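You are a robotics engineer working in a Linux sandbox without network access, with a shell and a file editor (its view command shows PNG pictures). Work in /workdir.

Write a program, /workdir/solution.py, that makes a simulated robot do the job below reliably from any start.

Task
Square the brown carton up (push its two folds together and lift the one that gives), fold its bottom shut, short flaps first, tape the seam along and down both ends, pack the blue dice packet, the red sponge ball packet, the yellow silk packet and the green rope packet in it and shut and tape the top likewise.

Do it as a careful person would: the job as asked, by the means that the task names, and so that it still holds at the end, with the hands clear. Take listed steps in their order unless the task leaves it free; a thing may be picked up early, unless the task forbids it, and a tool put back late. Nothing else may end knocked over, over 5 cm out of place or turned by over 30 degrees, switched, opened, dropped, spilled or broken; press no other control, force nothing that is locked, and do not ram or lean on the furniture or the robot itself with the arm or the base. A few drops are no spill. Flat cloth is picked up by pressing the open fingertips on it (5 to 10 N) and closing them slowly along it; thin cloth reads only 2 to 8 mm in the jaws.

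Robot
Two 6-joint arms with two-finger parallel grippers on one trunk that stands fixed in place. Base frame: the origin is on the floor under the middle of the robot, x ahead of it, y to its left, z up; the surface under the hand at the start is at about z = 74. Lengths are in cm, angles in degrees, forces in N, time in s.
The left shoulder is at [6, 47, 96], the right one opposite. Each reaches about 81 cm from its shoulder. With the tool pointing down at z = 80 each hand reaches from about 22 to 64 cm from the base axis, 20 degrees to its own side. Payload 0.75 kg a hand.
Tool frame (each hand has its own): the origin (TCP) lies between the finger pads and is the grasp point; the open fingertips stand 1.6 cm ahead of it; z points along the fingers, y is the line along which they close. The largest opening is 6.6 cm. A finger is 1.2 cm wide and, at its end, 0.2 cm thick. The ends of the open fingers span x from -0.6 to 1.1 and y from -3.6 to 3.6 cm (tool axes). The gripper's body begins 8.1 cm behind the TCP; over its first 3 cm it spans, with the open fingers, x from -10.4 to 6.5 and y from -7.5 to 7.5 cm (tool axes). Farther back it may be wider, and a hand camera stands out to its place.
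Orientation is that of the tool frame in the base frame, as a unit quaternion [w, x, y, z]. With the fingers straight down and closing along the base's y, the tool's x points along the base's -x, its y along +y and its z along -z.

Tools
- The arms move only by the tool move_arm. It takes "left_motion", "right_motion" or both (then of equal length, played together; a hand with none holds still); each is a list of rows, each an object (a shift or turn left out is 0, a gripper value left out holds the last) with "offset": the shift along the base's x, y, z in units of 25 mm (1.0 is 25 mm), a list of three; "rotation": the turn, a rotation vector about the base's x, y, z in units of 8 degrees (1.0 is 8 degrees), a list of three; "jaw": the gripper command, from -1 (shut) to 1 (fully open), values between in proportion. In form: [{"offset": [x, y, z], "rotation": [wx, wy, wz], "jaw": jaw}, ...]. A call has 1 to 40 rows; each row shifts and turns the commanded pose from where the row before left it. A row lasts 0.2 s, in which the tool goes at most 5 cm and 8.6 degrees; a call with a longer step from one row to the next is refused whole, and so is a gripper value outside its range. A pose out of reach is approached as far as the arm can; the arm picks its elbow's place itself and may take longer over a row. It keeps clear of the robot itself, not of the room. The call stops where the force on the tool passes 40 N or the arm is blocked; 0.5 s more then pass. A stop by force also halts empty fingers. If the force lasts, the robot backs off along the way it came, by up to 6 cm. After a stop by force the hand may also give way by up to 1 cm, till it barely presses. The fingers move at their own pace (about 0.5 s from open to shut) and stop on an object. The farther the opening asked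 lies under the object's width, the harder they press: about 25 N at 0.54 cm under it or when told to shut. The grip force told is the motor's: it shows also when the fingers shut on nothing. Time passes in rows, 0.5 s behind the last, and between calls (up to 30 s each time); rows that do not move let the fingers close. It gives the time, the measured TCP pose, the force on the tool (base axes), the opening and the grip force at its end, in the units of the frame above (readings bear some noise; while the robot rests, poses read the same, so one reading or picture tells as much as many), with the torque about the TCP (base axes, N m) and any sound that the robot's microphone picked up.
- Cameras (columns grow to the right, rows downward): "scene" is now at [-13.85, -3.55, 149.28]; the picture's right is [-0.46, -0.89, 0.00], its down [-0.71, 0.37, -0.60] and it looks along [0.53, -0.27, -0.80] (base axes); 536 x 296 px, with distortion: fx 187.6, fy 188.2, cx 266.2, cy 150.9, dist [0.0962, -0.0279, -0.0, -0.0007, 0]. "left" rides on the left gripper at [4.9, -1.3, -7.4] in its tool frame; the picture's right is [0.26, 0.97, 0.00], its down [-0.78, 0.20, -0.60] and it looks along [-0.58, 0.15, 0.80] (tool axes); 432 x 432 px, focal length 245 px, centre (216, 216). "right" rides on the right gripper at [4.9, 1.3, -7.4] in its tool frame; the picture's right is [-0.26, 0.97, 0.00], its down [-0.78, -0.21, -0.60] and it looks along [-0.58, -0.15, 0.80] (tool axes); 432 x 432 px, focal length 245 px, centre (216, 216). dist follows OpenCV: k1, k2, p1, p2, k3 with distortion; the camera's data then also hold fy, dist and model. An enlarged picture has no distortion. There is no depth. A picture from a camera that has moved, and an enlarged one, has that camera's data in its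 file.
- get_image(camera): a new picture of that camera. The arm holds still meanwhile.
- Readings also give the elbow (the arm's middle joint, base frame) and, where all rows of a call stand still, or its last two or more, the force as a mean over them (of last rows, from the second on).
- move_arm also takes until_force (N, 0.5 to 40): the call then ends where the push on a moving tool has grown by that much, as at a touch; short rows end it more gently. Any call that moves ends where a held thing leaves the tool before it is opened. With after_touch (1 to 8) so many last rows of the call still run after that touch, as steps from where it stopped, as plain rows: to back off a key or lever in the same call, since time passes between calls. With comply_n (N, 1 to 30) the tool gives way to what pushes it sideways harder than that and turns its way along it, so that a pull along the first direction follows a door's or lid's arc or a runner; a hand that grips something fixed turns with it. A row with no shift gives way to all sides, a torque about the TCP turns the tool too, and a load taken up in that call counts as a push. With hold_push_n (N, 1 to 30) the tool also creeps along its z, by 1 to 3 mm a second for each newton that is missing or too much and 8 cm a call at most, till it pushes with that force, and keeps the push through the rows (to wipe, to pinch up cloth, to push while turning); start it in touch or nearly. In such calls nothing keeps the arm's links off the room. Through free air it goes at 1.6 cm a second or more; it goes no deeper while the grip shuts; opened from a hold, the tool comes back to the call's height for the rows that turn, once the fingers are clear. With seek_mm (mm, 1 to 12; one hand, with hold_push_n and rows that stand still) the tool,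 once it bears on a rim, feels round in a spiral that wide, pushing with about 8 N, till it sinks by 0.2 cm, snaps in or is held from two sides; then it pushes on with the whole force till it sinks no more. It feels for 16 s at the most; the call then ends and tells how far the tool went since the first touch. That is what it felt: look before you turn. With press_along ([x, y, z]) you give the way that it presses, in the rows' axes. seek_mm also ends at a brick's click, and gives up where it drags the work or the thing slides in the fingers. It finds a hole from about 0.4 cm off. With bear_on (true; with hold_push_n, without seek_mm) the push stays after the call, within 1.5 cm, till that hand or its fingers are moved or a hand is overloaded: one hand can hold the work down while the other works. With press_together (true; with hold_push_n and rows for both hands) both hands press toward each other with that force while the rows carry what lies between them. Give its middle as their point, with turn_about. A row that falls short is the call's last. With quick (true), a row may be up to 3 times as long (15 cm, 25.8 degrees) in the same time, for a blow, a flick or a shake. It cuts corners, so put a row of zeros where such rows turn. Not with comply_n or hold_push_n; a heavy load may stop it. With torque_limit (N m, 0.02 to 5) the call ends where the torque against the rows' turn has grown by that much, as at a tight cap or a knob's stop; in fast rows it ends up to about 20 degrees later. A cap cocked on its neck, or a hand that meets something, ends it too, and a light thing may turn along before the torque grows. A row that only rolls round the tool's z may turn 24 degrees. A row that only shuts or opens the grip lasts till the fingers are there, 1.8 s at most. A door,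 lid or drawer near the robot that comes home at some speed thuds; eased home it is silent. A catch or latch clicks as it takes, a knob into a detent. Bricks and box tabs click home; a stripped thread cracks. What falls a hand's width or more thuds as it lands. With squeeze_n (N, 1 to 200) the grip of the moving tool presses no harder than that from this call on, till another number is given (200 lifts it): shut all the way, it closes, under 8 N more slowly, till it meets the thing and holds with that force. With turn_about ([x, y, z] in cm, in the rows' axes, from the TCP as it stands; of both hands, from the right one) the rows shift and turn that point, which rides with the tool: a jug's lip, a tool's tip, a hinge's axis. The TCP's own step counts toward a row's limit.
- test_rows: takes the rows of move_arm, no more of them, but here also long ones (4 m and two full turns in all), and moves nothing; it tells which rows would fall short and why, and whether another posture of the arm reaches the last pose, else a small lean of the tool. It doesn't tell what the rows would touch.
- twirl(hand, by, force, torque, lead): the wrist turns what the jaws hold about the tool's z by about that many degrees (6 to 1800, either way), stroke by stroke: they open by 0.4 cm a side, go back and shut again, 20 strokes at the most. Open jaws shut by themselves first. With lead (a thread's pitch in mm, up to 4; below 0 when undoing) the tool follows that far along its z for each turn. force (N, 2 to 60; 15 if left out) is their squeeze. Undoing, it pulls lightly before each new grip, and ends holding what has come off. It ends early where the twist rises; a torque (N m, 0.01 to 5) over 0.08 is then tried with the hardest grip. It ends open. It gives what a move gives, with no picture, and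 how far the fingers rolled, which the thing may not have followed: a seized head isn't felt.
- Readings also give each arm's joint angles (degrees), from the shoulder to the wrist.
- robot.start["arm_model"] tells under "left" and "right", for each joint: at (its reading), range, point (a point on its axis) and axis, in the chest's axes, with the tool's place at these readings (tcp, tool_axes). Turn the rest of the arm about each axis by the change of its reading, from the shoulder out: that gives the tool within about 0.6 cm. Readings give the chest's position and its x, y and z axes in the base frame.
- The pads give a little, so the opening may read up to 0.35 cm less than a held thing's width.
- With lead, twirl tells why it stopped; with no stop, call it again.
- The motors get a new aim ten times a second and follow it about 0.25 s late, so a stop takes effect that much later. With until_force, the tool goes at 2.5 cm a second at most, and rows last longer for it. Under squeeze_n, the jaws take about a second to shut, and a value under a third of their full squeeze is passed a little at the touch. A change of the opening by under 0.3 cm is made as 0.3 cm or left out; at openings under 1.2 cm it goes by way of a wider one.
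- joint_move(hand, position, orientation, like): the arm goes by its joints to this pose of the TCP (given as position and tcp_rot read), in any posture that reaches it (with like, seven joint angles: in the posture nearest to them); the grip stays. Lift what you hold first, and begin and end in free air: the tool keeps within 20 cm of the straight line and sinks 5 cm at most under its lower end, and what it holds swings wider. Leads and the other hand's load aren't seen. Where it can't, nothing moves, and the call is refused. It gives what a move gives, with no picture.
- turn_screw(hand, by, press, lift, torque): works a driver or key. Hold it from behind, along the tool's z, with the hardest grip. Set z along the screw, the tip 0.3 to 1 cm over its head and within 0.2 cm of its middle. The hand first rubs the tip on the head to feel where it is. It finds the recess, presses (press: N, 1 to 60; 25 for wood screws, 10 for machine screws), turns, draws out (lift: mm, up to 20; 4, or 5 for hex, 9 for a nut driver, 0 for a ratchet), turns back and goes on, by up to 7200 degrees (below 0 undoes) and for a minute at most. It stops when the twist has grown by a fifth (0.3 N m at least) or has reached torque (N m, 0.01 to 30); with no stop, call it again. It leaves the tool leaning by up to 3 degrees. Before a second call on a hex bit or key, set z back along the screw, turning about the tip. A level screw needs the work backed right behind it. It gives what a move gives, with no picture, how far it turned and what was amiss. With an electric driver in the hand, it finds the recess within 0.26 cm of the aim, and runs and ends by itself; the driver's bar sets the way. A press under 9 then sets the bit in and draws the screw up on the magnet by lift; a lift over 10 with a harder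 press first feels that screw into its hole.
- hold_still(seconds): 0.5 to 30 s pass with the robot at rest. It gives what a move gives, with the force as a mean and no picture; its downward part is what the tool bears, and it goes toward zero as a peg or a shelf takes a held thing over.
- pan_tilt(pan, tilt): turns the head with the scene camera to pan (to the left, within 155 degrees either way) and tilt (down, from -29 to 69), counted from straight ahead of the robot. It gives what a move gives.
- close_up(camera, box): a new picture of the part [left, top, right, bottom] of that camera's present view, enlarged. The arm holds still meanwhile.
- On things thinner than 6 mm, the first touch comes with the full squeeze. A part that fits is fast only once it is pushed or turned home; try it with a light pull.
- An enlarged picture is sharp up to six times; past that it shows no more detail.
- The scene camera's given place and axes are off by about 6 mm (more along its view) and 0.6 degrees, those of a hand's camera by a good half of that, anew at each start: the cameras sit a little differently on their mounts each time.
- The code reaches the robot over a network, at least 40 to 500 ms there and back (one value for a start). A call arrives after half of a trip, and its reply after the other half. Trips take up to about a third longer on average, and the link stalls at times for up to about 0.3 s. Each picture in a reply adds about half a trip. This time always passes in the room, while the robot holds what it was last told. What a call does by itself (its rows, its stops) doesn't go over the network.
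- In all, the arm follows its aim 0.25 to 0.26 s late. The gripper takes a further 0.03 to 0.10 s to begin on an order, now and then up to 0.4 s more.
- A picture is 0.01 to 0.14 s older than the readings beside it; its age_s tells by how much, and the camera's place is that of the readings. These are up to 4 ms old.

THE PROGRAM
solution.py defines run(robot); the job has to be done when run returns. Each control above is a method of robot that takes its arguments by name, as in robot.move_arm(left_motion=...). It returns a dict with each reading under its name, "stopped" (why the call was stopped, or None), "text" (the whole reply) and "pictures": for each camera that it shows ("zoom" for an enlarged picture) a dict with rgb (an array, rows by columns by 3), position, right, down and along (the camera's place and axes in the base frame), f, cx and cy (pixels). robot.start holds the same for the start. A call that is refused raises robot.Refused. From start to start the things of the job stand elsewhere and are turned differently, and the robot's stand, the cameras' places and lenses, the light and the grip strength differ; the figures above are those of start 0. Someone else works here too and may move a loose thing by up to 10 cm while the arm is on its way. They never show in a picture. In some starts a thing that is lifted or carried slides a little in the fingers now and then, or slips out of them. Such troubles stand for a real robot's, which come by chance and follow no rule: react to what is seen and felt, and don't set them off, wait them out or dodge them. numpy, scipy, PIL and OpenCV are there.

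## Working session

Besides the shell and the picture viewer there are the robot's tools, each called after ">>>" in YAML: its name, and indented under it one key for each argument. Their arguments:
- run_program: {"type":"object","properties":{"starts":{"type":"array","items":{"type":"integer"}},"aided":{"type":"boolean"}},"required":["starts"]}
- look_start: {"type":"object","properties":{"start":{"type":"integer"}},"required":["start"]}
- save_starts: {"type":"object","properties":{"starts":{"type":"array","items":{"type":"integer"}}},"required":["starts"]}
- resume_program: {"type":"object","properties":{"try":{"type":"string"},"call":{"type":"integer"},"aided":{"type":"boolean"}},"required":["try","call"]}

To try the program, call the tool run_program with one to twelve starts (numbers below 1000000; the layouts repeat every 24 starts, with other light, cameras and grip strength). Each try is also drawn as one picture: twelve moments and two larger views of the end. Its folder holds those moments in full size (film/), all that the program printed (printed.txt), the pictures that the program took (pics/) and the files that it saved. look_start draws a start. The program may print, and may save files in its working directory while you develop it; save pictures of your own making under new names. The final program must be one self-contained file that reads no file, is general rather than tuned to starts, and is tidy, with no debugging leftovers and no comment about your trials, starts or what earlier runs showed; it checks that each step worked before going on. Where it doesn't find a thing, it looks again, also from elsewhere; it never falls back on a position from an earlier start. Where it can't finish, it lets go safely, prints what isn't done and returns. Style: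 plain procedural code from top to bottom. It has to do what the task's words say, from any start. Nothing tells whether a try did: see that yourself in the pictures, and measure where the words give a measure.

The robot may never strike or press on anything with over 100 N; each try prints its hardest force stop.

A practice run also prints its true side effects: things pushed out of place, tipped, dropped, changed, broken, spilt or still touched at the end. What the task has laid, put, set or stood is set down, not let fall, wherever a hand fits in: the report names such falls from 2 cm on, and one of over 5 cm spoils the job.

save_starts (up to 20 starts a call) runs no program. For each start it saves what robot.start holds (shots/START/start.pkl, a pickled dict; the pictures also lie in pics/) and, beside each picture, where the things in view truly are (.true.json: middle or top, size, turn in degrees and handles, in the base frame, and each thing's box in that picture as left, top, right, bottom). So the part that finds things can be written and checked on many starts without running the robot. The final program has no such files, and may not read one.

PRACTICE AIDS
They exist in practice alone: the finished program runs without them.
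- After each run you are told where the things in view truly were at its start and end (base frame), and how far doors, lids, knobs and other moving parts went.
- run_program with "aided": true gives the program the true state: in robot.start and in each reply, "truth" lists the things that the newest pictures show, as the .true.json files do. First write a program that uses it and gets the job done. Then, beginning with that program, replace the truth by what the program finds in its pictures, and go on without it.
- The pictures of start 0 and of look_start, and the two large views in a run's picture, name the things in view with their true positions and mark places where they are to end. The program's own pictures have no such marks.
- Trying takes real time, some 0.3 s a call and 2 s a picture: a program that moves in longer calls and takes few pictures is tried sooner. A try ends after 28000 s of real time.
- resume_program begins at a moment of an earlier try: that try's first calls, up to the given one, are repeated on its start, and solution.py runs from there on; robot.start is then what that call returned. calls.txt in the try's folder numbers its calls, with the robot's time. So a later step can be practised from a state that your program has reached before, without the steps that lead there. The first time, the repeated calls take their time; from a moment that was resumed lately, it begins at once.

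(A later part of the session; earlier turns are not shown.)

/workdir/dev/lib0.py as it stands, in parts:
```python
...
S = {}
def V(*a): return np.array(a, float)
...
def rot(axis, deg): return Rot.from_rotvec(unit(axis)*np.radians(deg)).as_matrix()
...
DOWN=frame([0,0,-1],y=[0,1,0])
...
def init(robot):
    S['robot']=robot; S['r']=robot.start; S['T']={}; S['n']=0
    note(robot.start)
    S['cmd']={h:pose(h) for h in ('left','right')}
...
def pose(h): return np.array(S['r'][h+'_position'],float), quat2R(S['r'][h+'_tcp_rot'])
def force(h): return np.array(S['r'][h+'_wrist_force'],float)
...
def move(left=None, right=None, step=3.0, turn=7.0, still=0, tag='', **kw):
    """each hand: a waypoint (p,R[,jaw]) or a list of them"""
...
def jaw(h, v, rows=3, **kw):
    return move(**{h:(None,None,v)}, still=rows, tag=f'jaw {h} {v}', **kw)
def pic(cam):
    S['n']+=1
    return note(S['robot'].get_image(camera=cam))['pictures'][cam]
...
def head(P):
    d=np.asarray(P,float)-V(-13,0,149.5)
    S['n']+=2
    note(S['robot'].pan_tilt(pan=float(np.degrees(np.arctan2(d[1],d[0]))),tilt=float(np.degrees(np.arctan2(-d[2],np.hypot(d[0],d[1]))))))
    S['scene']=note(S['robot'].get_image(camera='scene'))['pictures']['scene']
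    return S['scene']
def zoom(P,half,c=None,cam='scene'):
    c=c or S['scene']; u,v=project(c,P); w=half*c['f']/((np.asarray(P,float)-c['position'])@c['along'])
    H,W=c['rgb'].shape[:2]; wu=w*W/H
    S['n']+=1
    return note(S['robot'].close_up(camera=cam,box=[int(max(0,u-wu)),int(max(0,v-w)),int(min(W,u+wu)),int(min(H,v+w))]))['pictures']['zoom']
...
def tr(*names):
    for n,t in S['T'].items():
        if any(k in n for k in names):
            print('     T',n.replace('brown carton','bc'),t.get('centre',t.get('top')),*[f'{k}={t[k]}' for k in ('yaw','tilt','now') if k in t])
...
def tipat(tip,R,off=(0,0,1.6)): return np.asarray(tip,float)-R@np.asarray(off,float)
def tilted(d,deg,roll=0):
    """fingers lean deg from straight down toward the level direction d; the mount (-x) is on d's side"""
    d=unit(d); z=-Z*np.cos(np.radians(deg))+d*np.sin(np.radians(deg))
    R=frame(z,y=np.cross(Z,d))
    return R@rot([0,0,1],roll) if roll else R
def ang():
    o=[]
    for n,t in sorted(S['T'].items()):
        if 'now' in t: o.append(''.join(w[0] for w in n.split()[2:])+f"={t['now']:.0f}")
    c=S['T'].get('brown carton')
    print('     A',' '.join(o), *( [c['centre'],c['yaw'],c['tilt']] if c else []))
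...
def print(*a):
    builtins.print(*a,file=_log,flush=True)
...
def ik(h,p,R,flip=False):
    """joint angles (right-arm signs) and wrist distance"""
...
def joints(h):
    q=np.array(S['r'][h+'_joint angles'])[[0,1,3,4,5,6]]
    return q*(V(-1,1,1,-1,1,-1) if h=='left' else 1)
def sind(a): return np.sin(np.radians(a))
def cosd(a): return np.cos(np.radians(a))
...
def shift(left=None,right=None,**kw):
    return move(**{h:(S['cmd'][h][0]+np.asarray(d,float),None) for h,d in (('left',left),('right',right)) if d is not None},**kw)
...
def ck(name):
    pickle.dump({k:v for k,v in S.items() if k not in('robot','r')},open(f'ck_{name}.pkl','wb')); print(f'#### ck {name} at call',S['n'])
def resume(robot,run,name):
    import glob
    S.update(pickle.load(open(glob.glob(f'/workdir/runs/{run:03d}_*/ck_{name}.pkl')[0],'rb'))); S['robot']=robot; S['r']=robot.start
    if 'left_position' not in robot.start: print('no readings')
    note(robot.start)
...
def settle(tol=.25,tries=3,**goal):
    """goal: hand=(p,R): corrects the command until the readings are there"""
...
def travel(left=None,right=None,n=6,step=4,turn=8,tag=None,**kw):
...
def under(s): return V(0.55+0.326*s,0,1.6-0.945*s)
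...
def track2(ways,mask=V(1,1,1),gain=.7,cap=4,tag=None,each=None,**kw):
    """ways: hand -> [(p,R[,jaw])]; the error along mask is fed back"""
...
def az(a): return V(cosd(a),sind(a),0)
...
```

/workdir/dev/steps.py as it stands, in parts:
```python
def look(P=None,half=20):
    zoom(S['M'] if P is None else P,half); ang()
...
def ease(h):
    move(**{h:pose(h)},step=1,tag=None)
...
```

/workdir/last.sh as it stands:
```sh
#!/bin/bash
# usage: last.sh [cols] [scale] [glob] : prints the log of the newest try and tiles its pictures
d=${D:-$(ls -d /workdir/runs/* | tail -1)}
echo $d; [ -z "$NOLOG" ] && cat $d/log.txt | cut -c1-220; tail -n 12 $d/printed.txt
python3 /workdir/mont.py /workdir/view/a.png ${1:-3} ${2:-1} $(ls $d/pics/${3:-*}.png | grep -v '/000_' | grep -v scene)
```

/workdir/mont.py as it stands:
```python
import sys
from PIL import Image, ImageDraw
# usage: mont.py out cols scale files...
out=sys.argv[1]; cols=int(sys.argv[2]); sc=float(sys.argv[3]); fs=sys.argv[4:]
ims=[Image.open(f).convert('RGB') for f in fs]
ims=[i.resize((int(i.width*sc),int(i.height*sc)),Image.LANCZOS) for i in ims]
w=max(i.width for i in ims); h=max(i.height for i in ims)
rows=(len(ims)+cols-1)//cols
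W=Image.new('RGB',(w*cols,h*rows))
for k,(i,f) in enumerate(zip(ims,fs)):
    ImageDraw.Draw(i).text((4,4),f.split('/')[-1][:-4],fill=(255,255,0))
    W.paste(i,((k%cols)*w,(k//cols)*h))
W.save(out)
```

View /workdir/view/a.png

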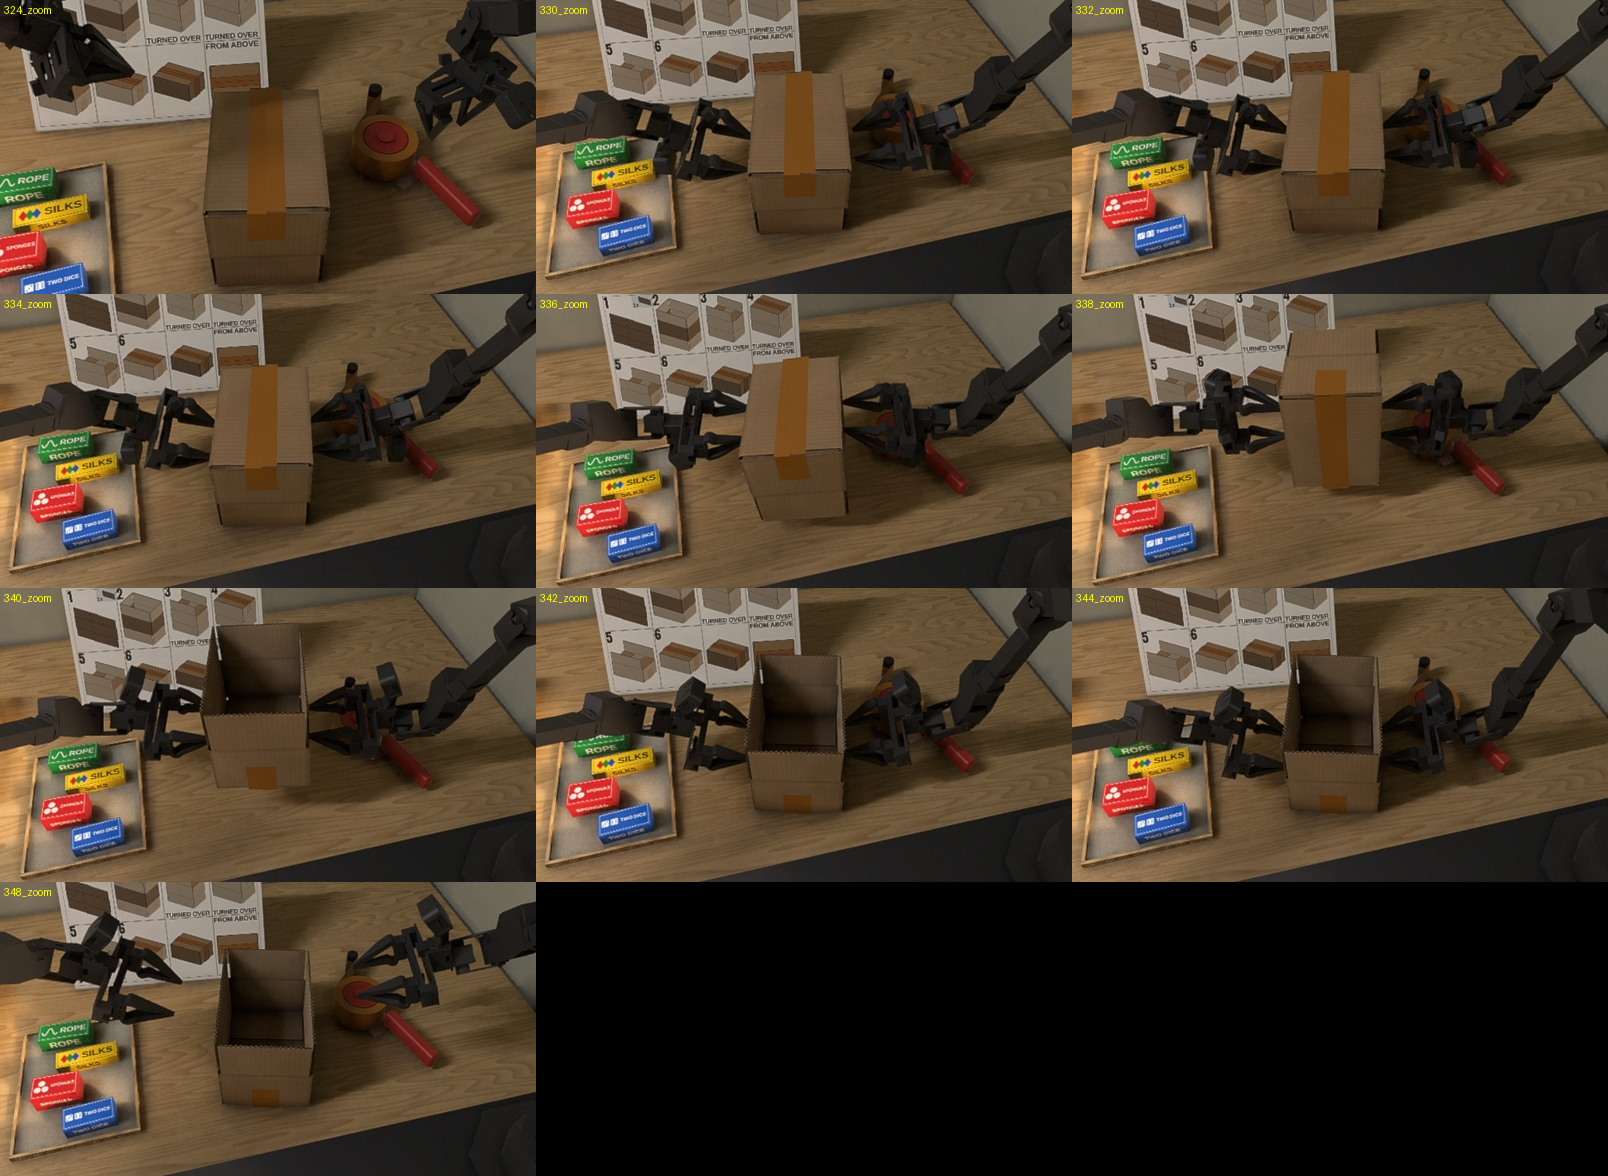

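```bash
cd /workdir; cat >> dev/steps.py <<'EOF'
def boxpose():
    T=S['T']; a=V(*T['brown carton']['centre']); b=V(*T['brown carton back wall']['centre'])
    y=T['brown carton']['yaw']; y=(y+135)%180-135; u=az(y)
    return (a+b)/2+Z*5.05,u,np.cross(Z,u)
def flare(top=58):
    M,u,w=boxpose(); print(M,u)
    def at(s,a,k,up=0):
        R=tilted(az(-80),40) if s>0 else tilted(w,42)
        E=M+Z*.1+s*w*(7.65+7.4*sind(a))+Z*(7.4*cosd(a)+up)
        return (tipat(E,R,under(k)),R,-1)
    HS=(('left',1),('right',-1))
    travel(**{h:at(s,-5,3,4) for h,s in HS}); settle(**{h:at(s,-8,3,.6)[:2] for h,s in HS}); look(M,20)
    track2({h:[at(s,a,3) for a in np.linspace(0,top,8)] for h,s in HS},gain=.6,tag='f',each=lambda k: look(M,20) if k%3==1 else None,step=.7)
    for h,s in HS: ease(h)
    shift(left=Z*7,right=Z*7,step=1.5,tag=None); shift(left=Z*5+w*12,right=Z*8-w*8,tag=None); look(M,20)
def dragbox(goal,yaw):
    M,u,w=boxpose()
    R=tilted(w,0); g=M-u*11.2+Z*5.9
    travel(right=(g+Z*7,R,0.2)); settle(right=(g+Z*4,R)); shift(right=-Z*4,step=1,tag=None); move(right=(None,None,-1),still=4,tag=None)
    a=yaw-np.degrees(np.arctan2(u[1],u[0]))
    way=[(M+(goal-M)*k+rot(Z,a*k)@(g-M)+Z*(.8 if k<1 else 0),rot(Z,a*k)@R) for k in np.linspace(0,1,8)]
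    move(right=way,step=1.5,still=2,tag=None); move(right=(None,None,0),still=3,tag=None); shift(right=Z*7,tag=None); look(goal)
PK={'blue dice packet':(-1,1),'red sponge ball packet':(1,-1),'yellow silk packet':(-1,-1),'green rope packet':(1,1)}
def fetch(name,spot,yaw):
    t=S['T'][name]; c=V(*t['centre']); L,W,H=t['size']
    a=(t['yaw']+135)%180-135; R=tilted(az(a),25); P=c+Z*(H/2-.4)
    travel(left=(P+Z*10,R,1)); settle(left=(P+Z*4,R)); shift(left=-Z*4,step=1,tag=None); jaw('left',-1,4)
    R2=tilted(az(yaw),25); Q=spot*V(1,1,0)+Z*(74+H-.3)
    shift(left=Z*9,step=2,tag=None); travel(left=(Q+Z*8,R2)); settle(left=(Q+Z*3,R2)); shift(left=-Z*3,step=.7,still=1); zoom(Q,12); tr(name)
    jaw('left',(W+1.5)/3.3-1,2); shift(left=Z*8,step=2,tag=None); travel(left=(V(36,24,95),tilted(az(-45),20))); zoom(Q,12); tr(name)
def put(name,lean=14):
    t=S['T'][name]; c=V(*t['centre']); L,W,H=t['size']; M,u,w=boxpose(); su,sw=PK[name]
    a=(t['yaw']+90)%180-90; R=tilted(az(a),0); P=c+Z*(H/2-.3)
    travel(right=(P+Z*20,R,1)); move(right=(P+Z*6,R),tag=None); settle(right=(P+Z*4,R)); shift(right=-Z*4,step=1,tag=None); jaw('right',-1,4)
    shift(right=Z*20,step=2,tag=None)
    R2=rot(u,sw*lean)@tilted(-su*u,0); Q=M*V(1,1,0)+u*su*4.3+w*sw*3.1+Z*(74.75+H+.5)
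    print('ik',ik('right',Q,R2))
    travel(right=(Q+Z*19,R2),n=8); settle(right=(Q+Z*9,R2)); zoom(M,20)
    shift(right=-Z*9,step=1,still=2); zoom(M,20); ang(); tr(name)
    jaw('right',(W+1.0)/3.3-1,2); shift(right=Z*19,step=1.5,tag=None); pic('right'); ang(); tr('packet')
EOF
cat > dev/e25.py <<'EOF'
def run(robot):
    resume(robot,51,'flipped')
    flare(); ck('flared')
    dragbox(V(40,-20,84.25),0); head(V(40,-8,78)); ck('ready')
    for n in list(PK)[:2]:
        fetch(n,V(35,0,0),-25); put(n)
    ck('two')
EOF
cat dev/lib0.py dev/steps.py dev/e25.py > solution.py
```

```text
(no output)
```

>>> resume_program:
  try: "051_start21"
  call: 296
  aided: true

```text
start 21: the program ran to its end; ended at 503 s after 101 calls; force stops 0; side effects: blue dice packet was let fall 3 cm into its place; picture: runs/052_start21/film.png
truly, at the start (base frame, cm): brown carton middle [37.4, -4.2, 74.2], turned -88.0 degrees; blue dice packet middle [34.2, 18.6, 76.0], turned -86.0 degrees; brown carton inside top [33.0, -4.3, 81.8], turned -88.0 degrees; red sponge ball packet middle [40.6, 24.2, 76.5], turned -91.0 degrees; yellow silk packet middle [47.3, 19.4, 75.8], turned -87.0 degrees; green rope packet middle [53.5, 23.5, 76.3], turned -92.0 degrees; brown carton left bottom flap middle [28.8, -1.0, 74.8], turned to 0.0 degrees (shut 90.0, open 0.0); brown carton front bottom flap middle [28.5, -4.5, 74.2], turned to 0.0 degrees (shut 90.0, open 0.0); stock tray middle [43.7, 21.3, 74.6], turned -89.0 degrees; brown carton left wall middle [37.3, -0.7, 74.8], turned to 2.0 degrees (shut 90.0, open 0.0); brown carton back bottom flap middle [29.1, -19.5, 75.1], turned to 0.0 degrees (shut 90.0, open 0.0); brown carton back wall middle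 [38.0, -19.2, 75.1], turned to 178.0 degrees (shut 90.0, open 0.0); brown carton left top flap middle [45.8, -0.4, 74.8], turned to 0.0 degrees (shut 90.0, open 0.0); brown carton front top flap middle [46.3, -3.9, 74.2], turned to 0.0 degrees (shut 90.0, open 0.0); brown carton back top flap middle [46.8, -18.8, 75.1], turned to 0.0 degrees (shut 90.0, open 0.0); red tape gun middle [44.3, -37.6, 76.9], turned 12.0 degrees
truly, at the end (base frame, cm): brown carton middle [40.2, -28.3, 79.2], turned -179.0 degrees; blue dice packet middle [34.0, -1.0, 75.4], turned -36.0 degrees; brown carton inside top [40.1, -20.7, 74.8], turned -179.0 degrees; red sponge ball packet middle [44.5, -24.5, 76.6], turned -179.0 degrees; yellow silk packet middle [47.8, 19.3, 75.8], turned -87.0 degrees; green rope packet middle [53.9, 23.4, 76.3], turned -91.0 degrees; brown carton left top flap middle [51.5, -20.5, 87.7], turned to 0.0 degrees (shut 90.0, open 0.0); brown carton front top flap middle [40.2, -30.3, 87.6], turned to -30.7 degrees (shut 90.0, open 0.0); brown carton back top flap middle [40.4, -11.5, 87.8], turned to -23.0 degrees (shut 90.0, open 0.0); brown carton right top flap middle [29.1, -20.8, 87.7], turned to -0.5 degrees (shut 90.0, open 0.0); brown carton left wall middle [51.5, -20.5, 79.2], turned to 91.4 degrees (shut 90.0, open 0.0); brown carton back wall middle [40.4, -13.0, 79.2], turned to 88.6 degrees (shut 90.0, open 0.0); stock tray middle [44.3, 21.2, 74.6], turned -88.0 degrees; brown carton left bottom flap middle [47.7, -20.5, 74.5], turned to 89.8 degrees (shut 90.0, open 0.0); brown carton front bottom flap middle [40.2, -24.5, 74.2], turned to 90.1 degrees (shut 90.0, open 0.0); brown carton right wall middle [29.1, -20.8, 79.2], turned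 to 91.4 degrees (shut 90.0, open 0.0)
truly, parts that move: brown carton left bottom flap turns from 90 (shut) to 0 (open) degrees: 0 at the start, 0 to 91.6 on the way, 89.8 at the end; brown carton front bottom flap turns from 90 (shut) to 0 (open) degrees: 0 at the start, 0 to 90.2 on the way, 90.1 at the end; brown carton left wall turns from 90 (shut) to 0 (open) degrees: 2 at the start, 2 to 91.4 on the way, 91.4 at the end; brown carton back bottom flap turns from 90 (shut) to 0 (open) degrees: 0 at the start, 0 to 90.4 on the way, 90 at the end; brown carton back wall turns from 90 (shut) to 0 (open) degrees: 178 at the start, 88.6 to 178 on the way, 88.6 at the end; brown carton left top flap turns from 90 (shut) to 0 (open) degrees: 0 at the start, 0 to 0 on the way, 0 at the end; brown carton front top flap turns from 90 (shut) to 0 (open) degrees: 0 at the start, -61.9 to 0.8 on the way, -30.7 at the end; brown carton back top flap turns from 90 (shut) to 0 (open) degrees: 0 at the start, -50.6 to 0.5 on the way, -23 at the end
```

```bash
cd /workdir; ./last.sh 4 .75
```

```text
/workdir/runs/052_start21
[ 41.4 -13.9  84.2] [ 1.  -0.2  0. ]
     A bbf=90 btf=0 bw=89 fbf=90 ftf=1 lbf=90 ltf=0 lw=91 rbf=90 rtf=-0 rw=91 [39.5, -21.2, 79.2] 167.0 90
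[302] f 0 l err[ 0.2 -0.9 -0.4] b[0. 0. 0.] F[-14.7  16.7  -1.5] r err[ 0.1  0.8 -0.1] b[0. 0. 0.] F[0.9 0.2 4.3]  
[303] f 1 l err[ 0.2 -0.9 -0.4] b[-0.1  0.6  0.2] F[ 16.6 -19.2   3.9] r err[ 0.1  0.8 -0.2] b[-0.1 -0.5  0.1] F[8.  6.  2.6]  
     A bbf=90 btf=-9 bw=89 fbf=90 ftf=-8 lbf=90 ltf=0 lw=91 rbf=90 rtf=-0 rw=91 [39.5, -21.2, 79.2] 167.0 90
[305] f 2 l err[-0.7 -0.9 -0.3] b[-0.2  1.1  0.5] F[ 15.1 -20.5   1.3] r err[-0.2  0.7 -0.2] b[-0.2 -0.9  0.2] F[8.1 8.5 0.7]  
[306] f 3 l err[-0.9 -0.6 -0.3] b[0.2 1.7 0.7] F[ 14.2 -20.   -0.5] r err[-0.3  0.4 -0.3] b[-0.  -1.3  0.3] F[ 7.   9.6 -1.1]  
[307] f 4 l err[-1.  -0.7 -0.2] b[0.7 2.  0.9] F[ 12.8 -19.1  -0.7] r err[-0.2  0.1 -0.1] b[ 0.1 -1.6  0.4] F[ 9.   8.9 -1.3]  
     A bbf=90 btf=-31 bw=89 fbf=90 ftf=-37 lbf=90 ltf=0 lw=91 rbf=90 rtf=-0 rw=91 [39.1, -21.0, 79.2] 168.0 90
[309] f 5 l err[-0.6 -0.4 -0.2] b[1.3 2.4 1. ] F[ 10.8 -18.1  -1.1] r err[0.1 0.  0.2] b[ 0.2 -1.6  0.5] F[6.  7.7 0.1]  
[310] f 6 l err[-0.2 -0.3 -0. ] b[1.7 2.7 1.1] F[ 12.1 -18.6  -1.1] r err[ 0.1 -0.   0.5] b[ 0.2 -1.7  0.4] F[2.5 5.4 5.2]  
[311] f 7 l err[ 0.  -0.3  1. ] b[1.8 2.8 1.1] F[  9.4 -16.3   2.4] r err[ 0.2 -0.1  0.5] b[ 0.1 -1.6  0.1] F[3.1 4.1 8.7]  
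     A bbf=90 btf=-51 bw=89 fbf=90 ftf=-61 lbf=90 ltf=0 lw=91 rbf=90 rtf=-0 rw=91 [39.3, -20.9, 79.2] 167.0 90
     A bbf=90 btf=-24 bw=89 fbf=90 ftf=-31 lbf=90 ltf=0 lw=91 rbf=90 rtf=-0 rw=91 [39.2, -20.9, 79.2] 168.0 90
#### ck flared at call 317
     A bbf=90 btf=-24 bw=89 fbf=90 ftf=-31 lbf=90 ltf=0 lw=91 rbf=90 rtf=-0 rw=91 [39.7, -25.8, 79.2] -179.0 90
#### ck ready at call 328
[334] jaw left -1 t=410.8 | l p[34.2 18.2 77.5] e[ 0.3 -1.5  1.1] a2.0 F[-1.1 -0.5 12.6] g4.03
[340]  t=419.2 | l p[35.   0.  76.5] e[ 0.4 -0.9  0.8] a1.7 F[-4.   9.4 10.4] g4.0
     T blue dice packet [34.1, -0.4, 75.5] yaw=-29.0 tilt=3
[342] jaw left 0.7272727272727275 t=420.7 | l p[34.9  0.2 75.8] e[ 0.3 -0.7  0.2] a1.5 F[-3.9  7.6  4.3] g5.71
     T blue dice packet [34.1, -0.4, 75.4] yaw=-29.0 tilt=0
[352] jaw right -1 t=436.5 | r p[34.2  0.  78. ] e[-0.1  0.8 -0.4] a1.4 F[-0.1 -1.1  6. ] g4.0
ik (array([ 39.1,  27.8, 110.4,  19.9,  35.2,  20.4]), np.float64(39.299413034898386))
[359]  t=446.3 | r p[ 36.2 -17.4  78.2] e[0.2 0.1 0.9] a1.2 F[-0.2 -0.1  5.2] g0.0
     A bbf=90 btf=-23 bw=89 fbf=90 ftf=-31 lbf=90 ltf=0 lw=91 rbf=90 rtf=-0 rw=91 [41.2, -28.6, 80.0] -176.0 93
     T blue dice packet [34.0, -0.2, 75.4] yaw=-34.0 tilt=0
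[361] jaw right 0.5757575757575759 t=448.4 | r p[ 36.2 -17.4  78.2] e[0.2 0.1 0.9] a1.3 F[-1.  -0.2 -0.1] g5.19
     A bbf=90 btf=-23 bw=89 fbf=90 ftf=-31 lbf=90 ltf=0 lw=91 rbf=90 rtf=-0 rw=91 [40.3, -28.3, 79.2] -179.0 90
     T blue dice packet [34.0, -0.2, 75.4] yaw=-34.0 tilt=0
     T red sponge ball packet [41.1, 24.1, 76.5] yaw=-91.0 tilt=0
     T yellow silk packet [47.8, 19.3, 75.8] yaw=-87.0 tilt=0
     T green rope packet [53.9, 23.4, 76.3] yaw=-91.0 tilt=0
[369] jaw left -1 t=459.5 | l p[41.2 24.1 77.9] e[ 0.6 -1.1  0.2] a1.9 F[-2.3  0.6  3.7] g4.32
[375]  t=468.3 | l p[35.3 -0.4 79.4] e[ 1.  -1.4  1.9] a2.2 F[-6.  11.4 21.7] g4.29
     T red sponge ball packet [34.7, -1.0, 78.6] yaw=-27.0 tilt=1
[377] jaw left 0.8484848484848484 t=469.7 | l p[35.   0.1 77.5] e[ 0.7 -0.9  0. ] a1.3 F[-1.2  3.7  2.8] g6.09
     T red sponge ball packet [34.7, -1.0, 78.7] yaw=-28.0 tilt=0
[386] jaw right -1 t=482.4 | r p[34.7 -1.2 80.2] e[-0.1  0.1  0.7] a0.8 F[-6.9 -9.2  4.9] g4.21
ik (array([  36.1,   38.5,   86.8,  -12.8,   63.4, -138.2]), np.float64(47.88426691018641))
[393]  t=497.6 | r p[ 44.7 -23.6  79.2] e[0.  0.  0.7] a2.1 F[2.7 0.  4.1] g4.21
     A bbf=90 btf=-23 bw=89 fbf=90 ftf=-31 lbf=90 ltf=0 lw=91 rbf=90 rtf=-0 rw=91 [40.3, -28.3, 79.2] -179.0 90
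     T red sponge ball packet [44.5, -23.9, 77.6] yaw=-179.0 tilt=12
[395] jaw right 0.696969696969697 t=499.3 | r p[ 44.7 -23.7  79.1] e[ 0.  -0.   0.6] a2.1 F[-2.6 -3.8 -0.5] g5.6
     A bbf=90 btf=-23 bw=89 fbf=90 ftf=-31 lbf=90 ltf=0 lw=91 rbf=90 rtf=-0 rw=91 [40.2, -28.3, 79.2] -179.0 90
     T blue dice packet [34.0, -1.0, 75.4] yaw=-36.0 tilt=0
     T red sponge ball packet [44.5, -24.5, 76.6] yaw=-179.0 tilt=0
     T yellow silk packet [47.8, 19.3, 75.8] yaw=-87.0 tilt=0
     T green rope packet [53.9, 23.4, 76.3] yaw=-91.0 tilt=0
#### ck two at call 397
```

View /workdir/view/a.png

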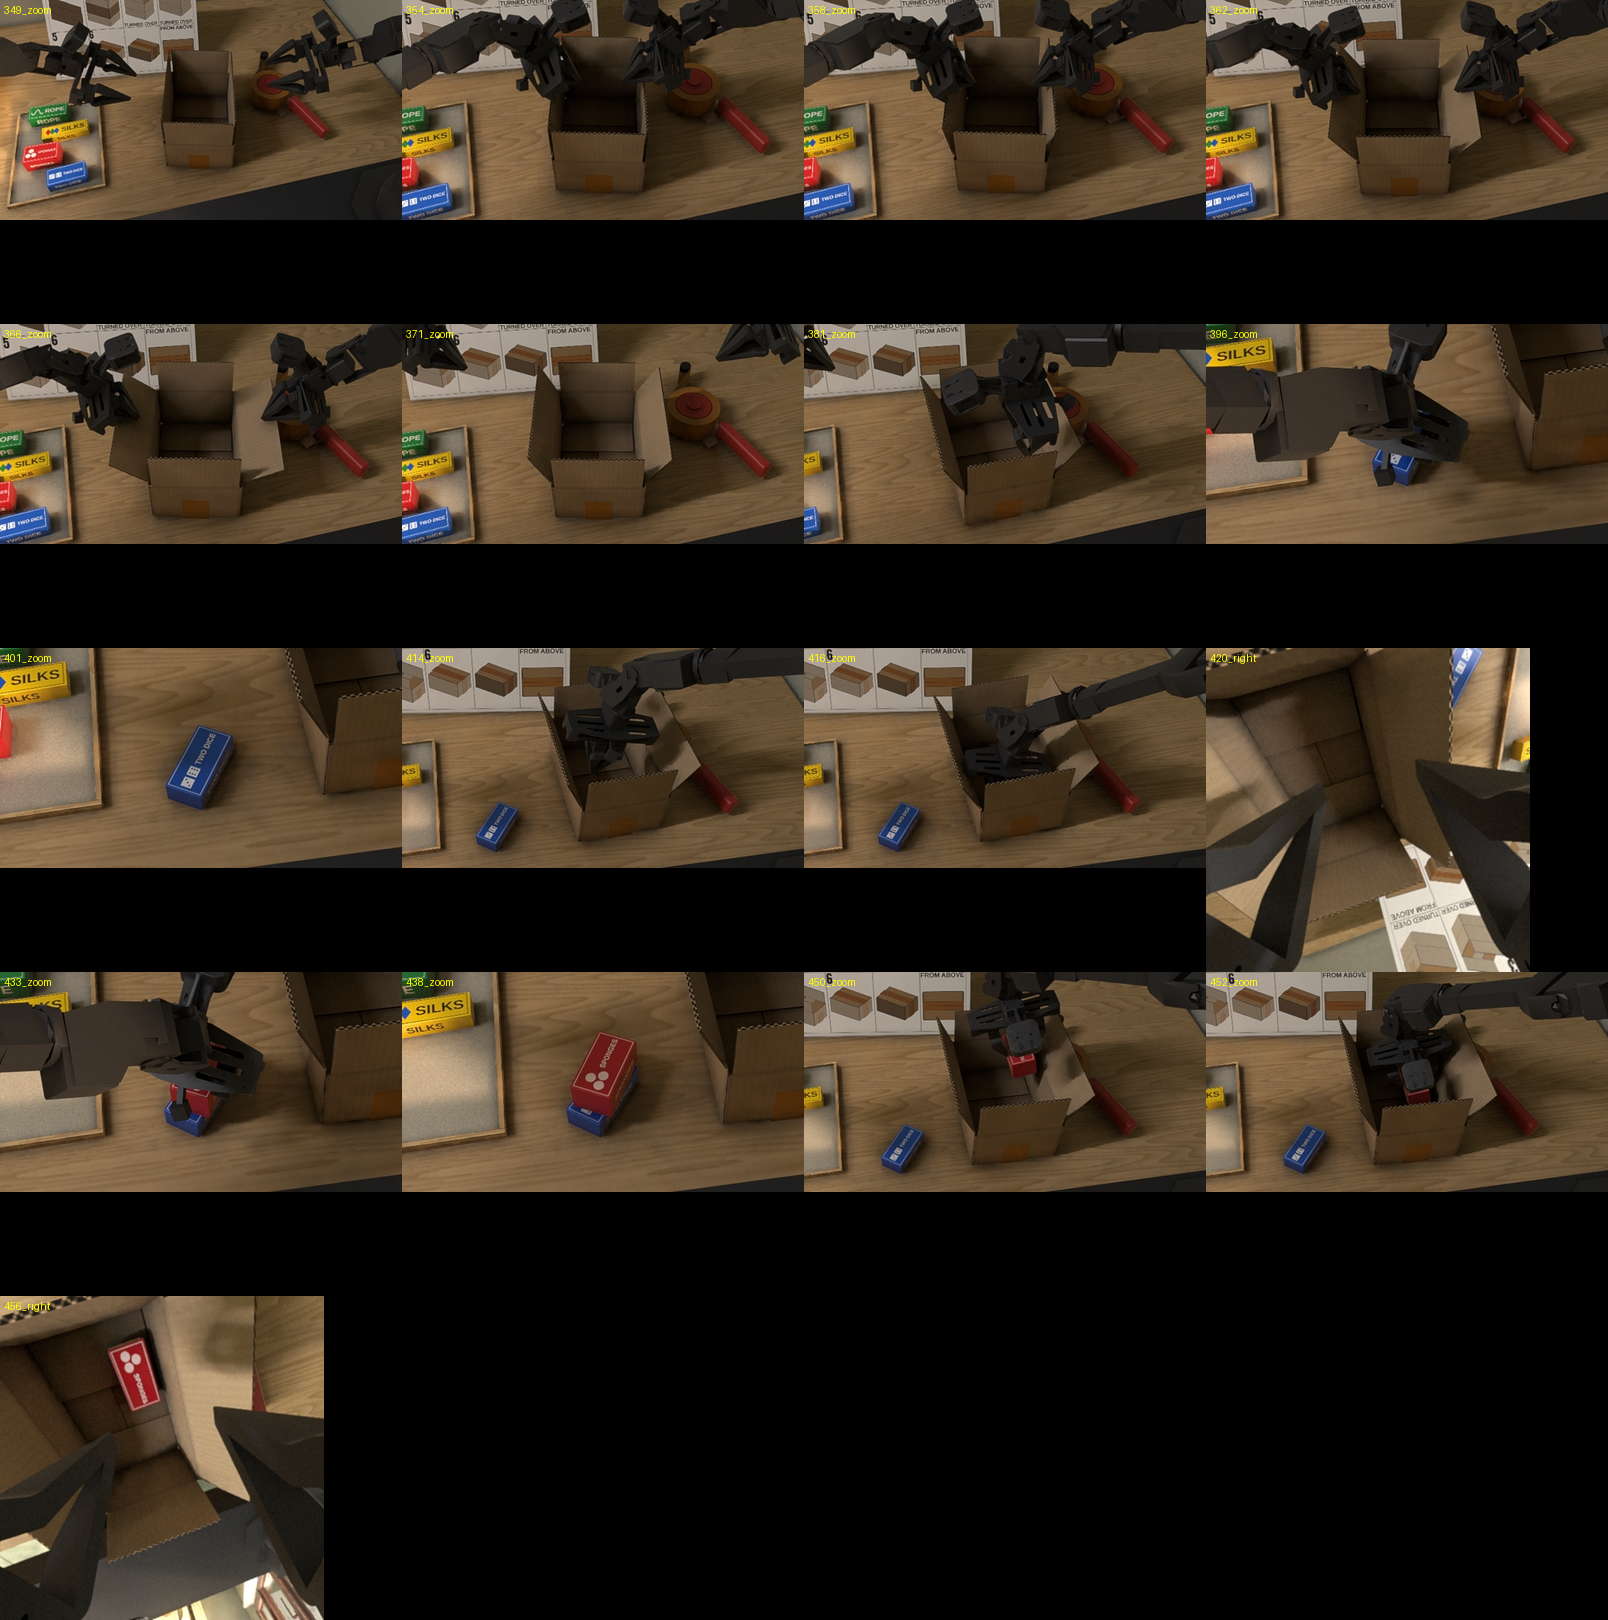

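```bash
cd /workdir; cat dev/fitk.py | head -60; cat dev/kin.py | head -40; cat > dev/e26.py <<'EOF'
def grab(h,name,R):
    t=S['T'][name]; c=V(*t['centre']); P=c+Z*.3
    travel(**{h:(P+Z*10,R,1)}); settle(**{h:(P+Z*4,R)}); track2({h:[(P+Z*z,R) for z in (3,2,1,0,0)]},step=1); jaw(h,-1,4); shift(**{h:Z*12},tag=None); pic(h)
def tour(h,name,rs,out):
    s=1 if h=='left' else -1; k=0
    while k<45:
        P=V(rs.uniform(27,52),rs.uniform(-18,20) if s>0 else rs.uniform(-50,0),rs.uniform(88,102))
        R=tilted(az(rs.uniform(-110,-10) if s>0 else rs.uniform(-30,170)),rs.choice([0,0,20,35,50,60]),rs.choice([0,0,0,90,-90,180]))
        q,d=ik(h,P,R)
        if d>57 or d<27 or abs(q[5])>165 or q[4]<15 or q[4]>118 or abs(q[3])>130: continue
        k+=1
        try: travel(**{h:(P,R)},still=2)
        except S['robot'].Refused: continue
        for j in range(2):
            r=S['r']; t=S['T'][name]
            out.append(dict(h=h,cp=S['cmd'][h][0],cR=S['cmd'][h][1],q=joints(h),p=pose(h)[0],R=pose(h)[1],F=force(h),T=dict(t),g=r[h+'_finger_gap'],bad=bool(r['stopped']) or 'out of reach' in r['text'],ch=(r['chest position'],r['chest axes']) if 'chest position' in r else None))
            if j==0: shift(**{h:rs.normal(size=3)*1.5},still=2,tag=None)
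def run(robot):
    init(robot); rs=np.random.RandomState(1); out=[]
    print(list(robot.start))
    head(V(45,10,75))
    name=min((n for n in S['T'] if 'packet' in n),key=lambda n:np.hypot(*(V(*S['T'][n]['centre'][:2])-V(6,47))))
    travel(right=(V(35,-45,105),DOWN))
    a=(S['T'][name]['yaw']+135)%180-135
    grab('left',name,tilted(az(a),0)); tour('left',name,rs,out)
    C=V(*S['T']['brown carton']['centre']); Q=V(38,-9,77.5); R=tilted(az(-60),30)
    travel(left=(Q+Z*8,R)); settle(left=(Q+Z*3,R)); shift(left=-Z*3,step=1); jaw('left',1,3); shift(left=Z*12); travel(left=(V(35,30,105),DOWN)); head(Q); 
    a=(S['T'][name]['yaw']+90)%180-90
    grab('right',name,tilted(az(a),0)); tour('right',name,rs,out)
    pickle.dump((out,robot.start['arm_model']),open('cal.pkl','wb'))
EOF
cat dev/lib0.py dev/steps.py dev/e26.py > solution.py
```

```text
exec(open('/workdir/dev/lib0.py').read().replace("_log=open('log.txt','w')","import sys;_log=sys.stdout").replace("_dat=open('dat.jsonl','w')",""))
import glob
np.set_printoptions(precision=2)
def jac(h,q):
    q0,q1,q3,q4,q5,q6=q; A=rot(Z,q0); B=A@rot([0,1,0],q1); C=A@rot([0,1,0],q1+q3); D=C@rot(Z,q4); E=D@rot([0,1,0],q5)
    s=SH[h]; e=s+B@V(5.96,0,30); w=e+C@V(0,0,30); p=w+E[:,2]*19.97
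    ax=[Z,A[:,1],A[:,1],C[:,2],D[:,1],E[:,2]]; pt=[s,s,e,w,w,w]
    return np.array([np.r_[np.cross(a,p-o)/100,a] for a,o in zip(ax,pt)]).T,p
D={'left':[],'right':[]}
for f in glob.glob('/workdir/runs/*/dat.jsonl'):
    for l in open(f):
        h,p,R,q,mp,mq,F,T=json.loads(l); q=np.array(q)[[0,1,3,4,5,6]]*(V(-1,1,1,-1,1,-1) if h=='left' else 1)
        qc,d=ik(h,V(*p),np.array(R),q[4]<0); qm,_=ik(h,V(*mp),quat2R(mq),q[4]<0)
        if d>60: continue
        J,pp=jac(h,q); D[h].append((qm-qc,J.T@np.r_[F,T],pp-mp,qm-q))
for h,d in D.items():
    dq=np.array([x[0] for x in d]); t=np.array([x[1] for x in d]); print(h,len(d),'fk err',np.abs([x[2] for x in d]).max(0),np.abs([x[3] for x in d]).max(0))
    for j in range(6):
        a=np.polyfit(np.radians(dq[:,j]),t[:,j],1); print(j,'K %.1f off %.2f'%tuple(a),'res %.2f'%np.std(np.polyval(a,np.radians(dq[:,j]))-t[:,j]),'dq pct',np.percentile(dq[:,j],[5,25,50,75,95]),'t',np.percentile(t[:,j],[5,25,50,75,95]))
import numpy as np, pickle
from scipy.spatial.transform import Rotation as Rot
def rot(a,d): return Rot.from_rotvec(np.array(a,float)/np.linalg.norm(a)*np.radians(d)).as_matrix()
s=pickle.load(open('/workdir/shots/0/start.pkl','rb'))
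for h in ('left','right'):
    m=s['arm_model'][h]
    P=np.array(m['point']); A=np.array(m['axis']); t=np.array(m['tcp']); R=np.array(m['tool_axes']).T
    for j in range(7):
        if np.linalg.norm(A[j])<.5: continue
        Q=rot(A[j],-m['at'][j])
        for k in range(j+1,7):
            P[k]=P[j]+Q@(P[k]-P[j]); A[k]=Q@A[k]
        t=P[j]+Q@(t-P[j]); R=Q@R
    print(h); print(np.round(P,2)); print(np.round(A,2)); print(np.round(t,2)); print(np.round(R,2))
```

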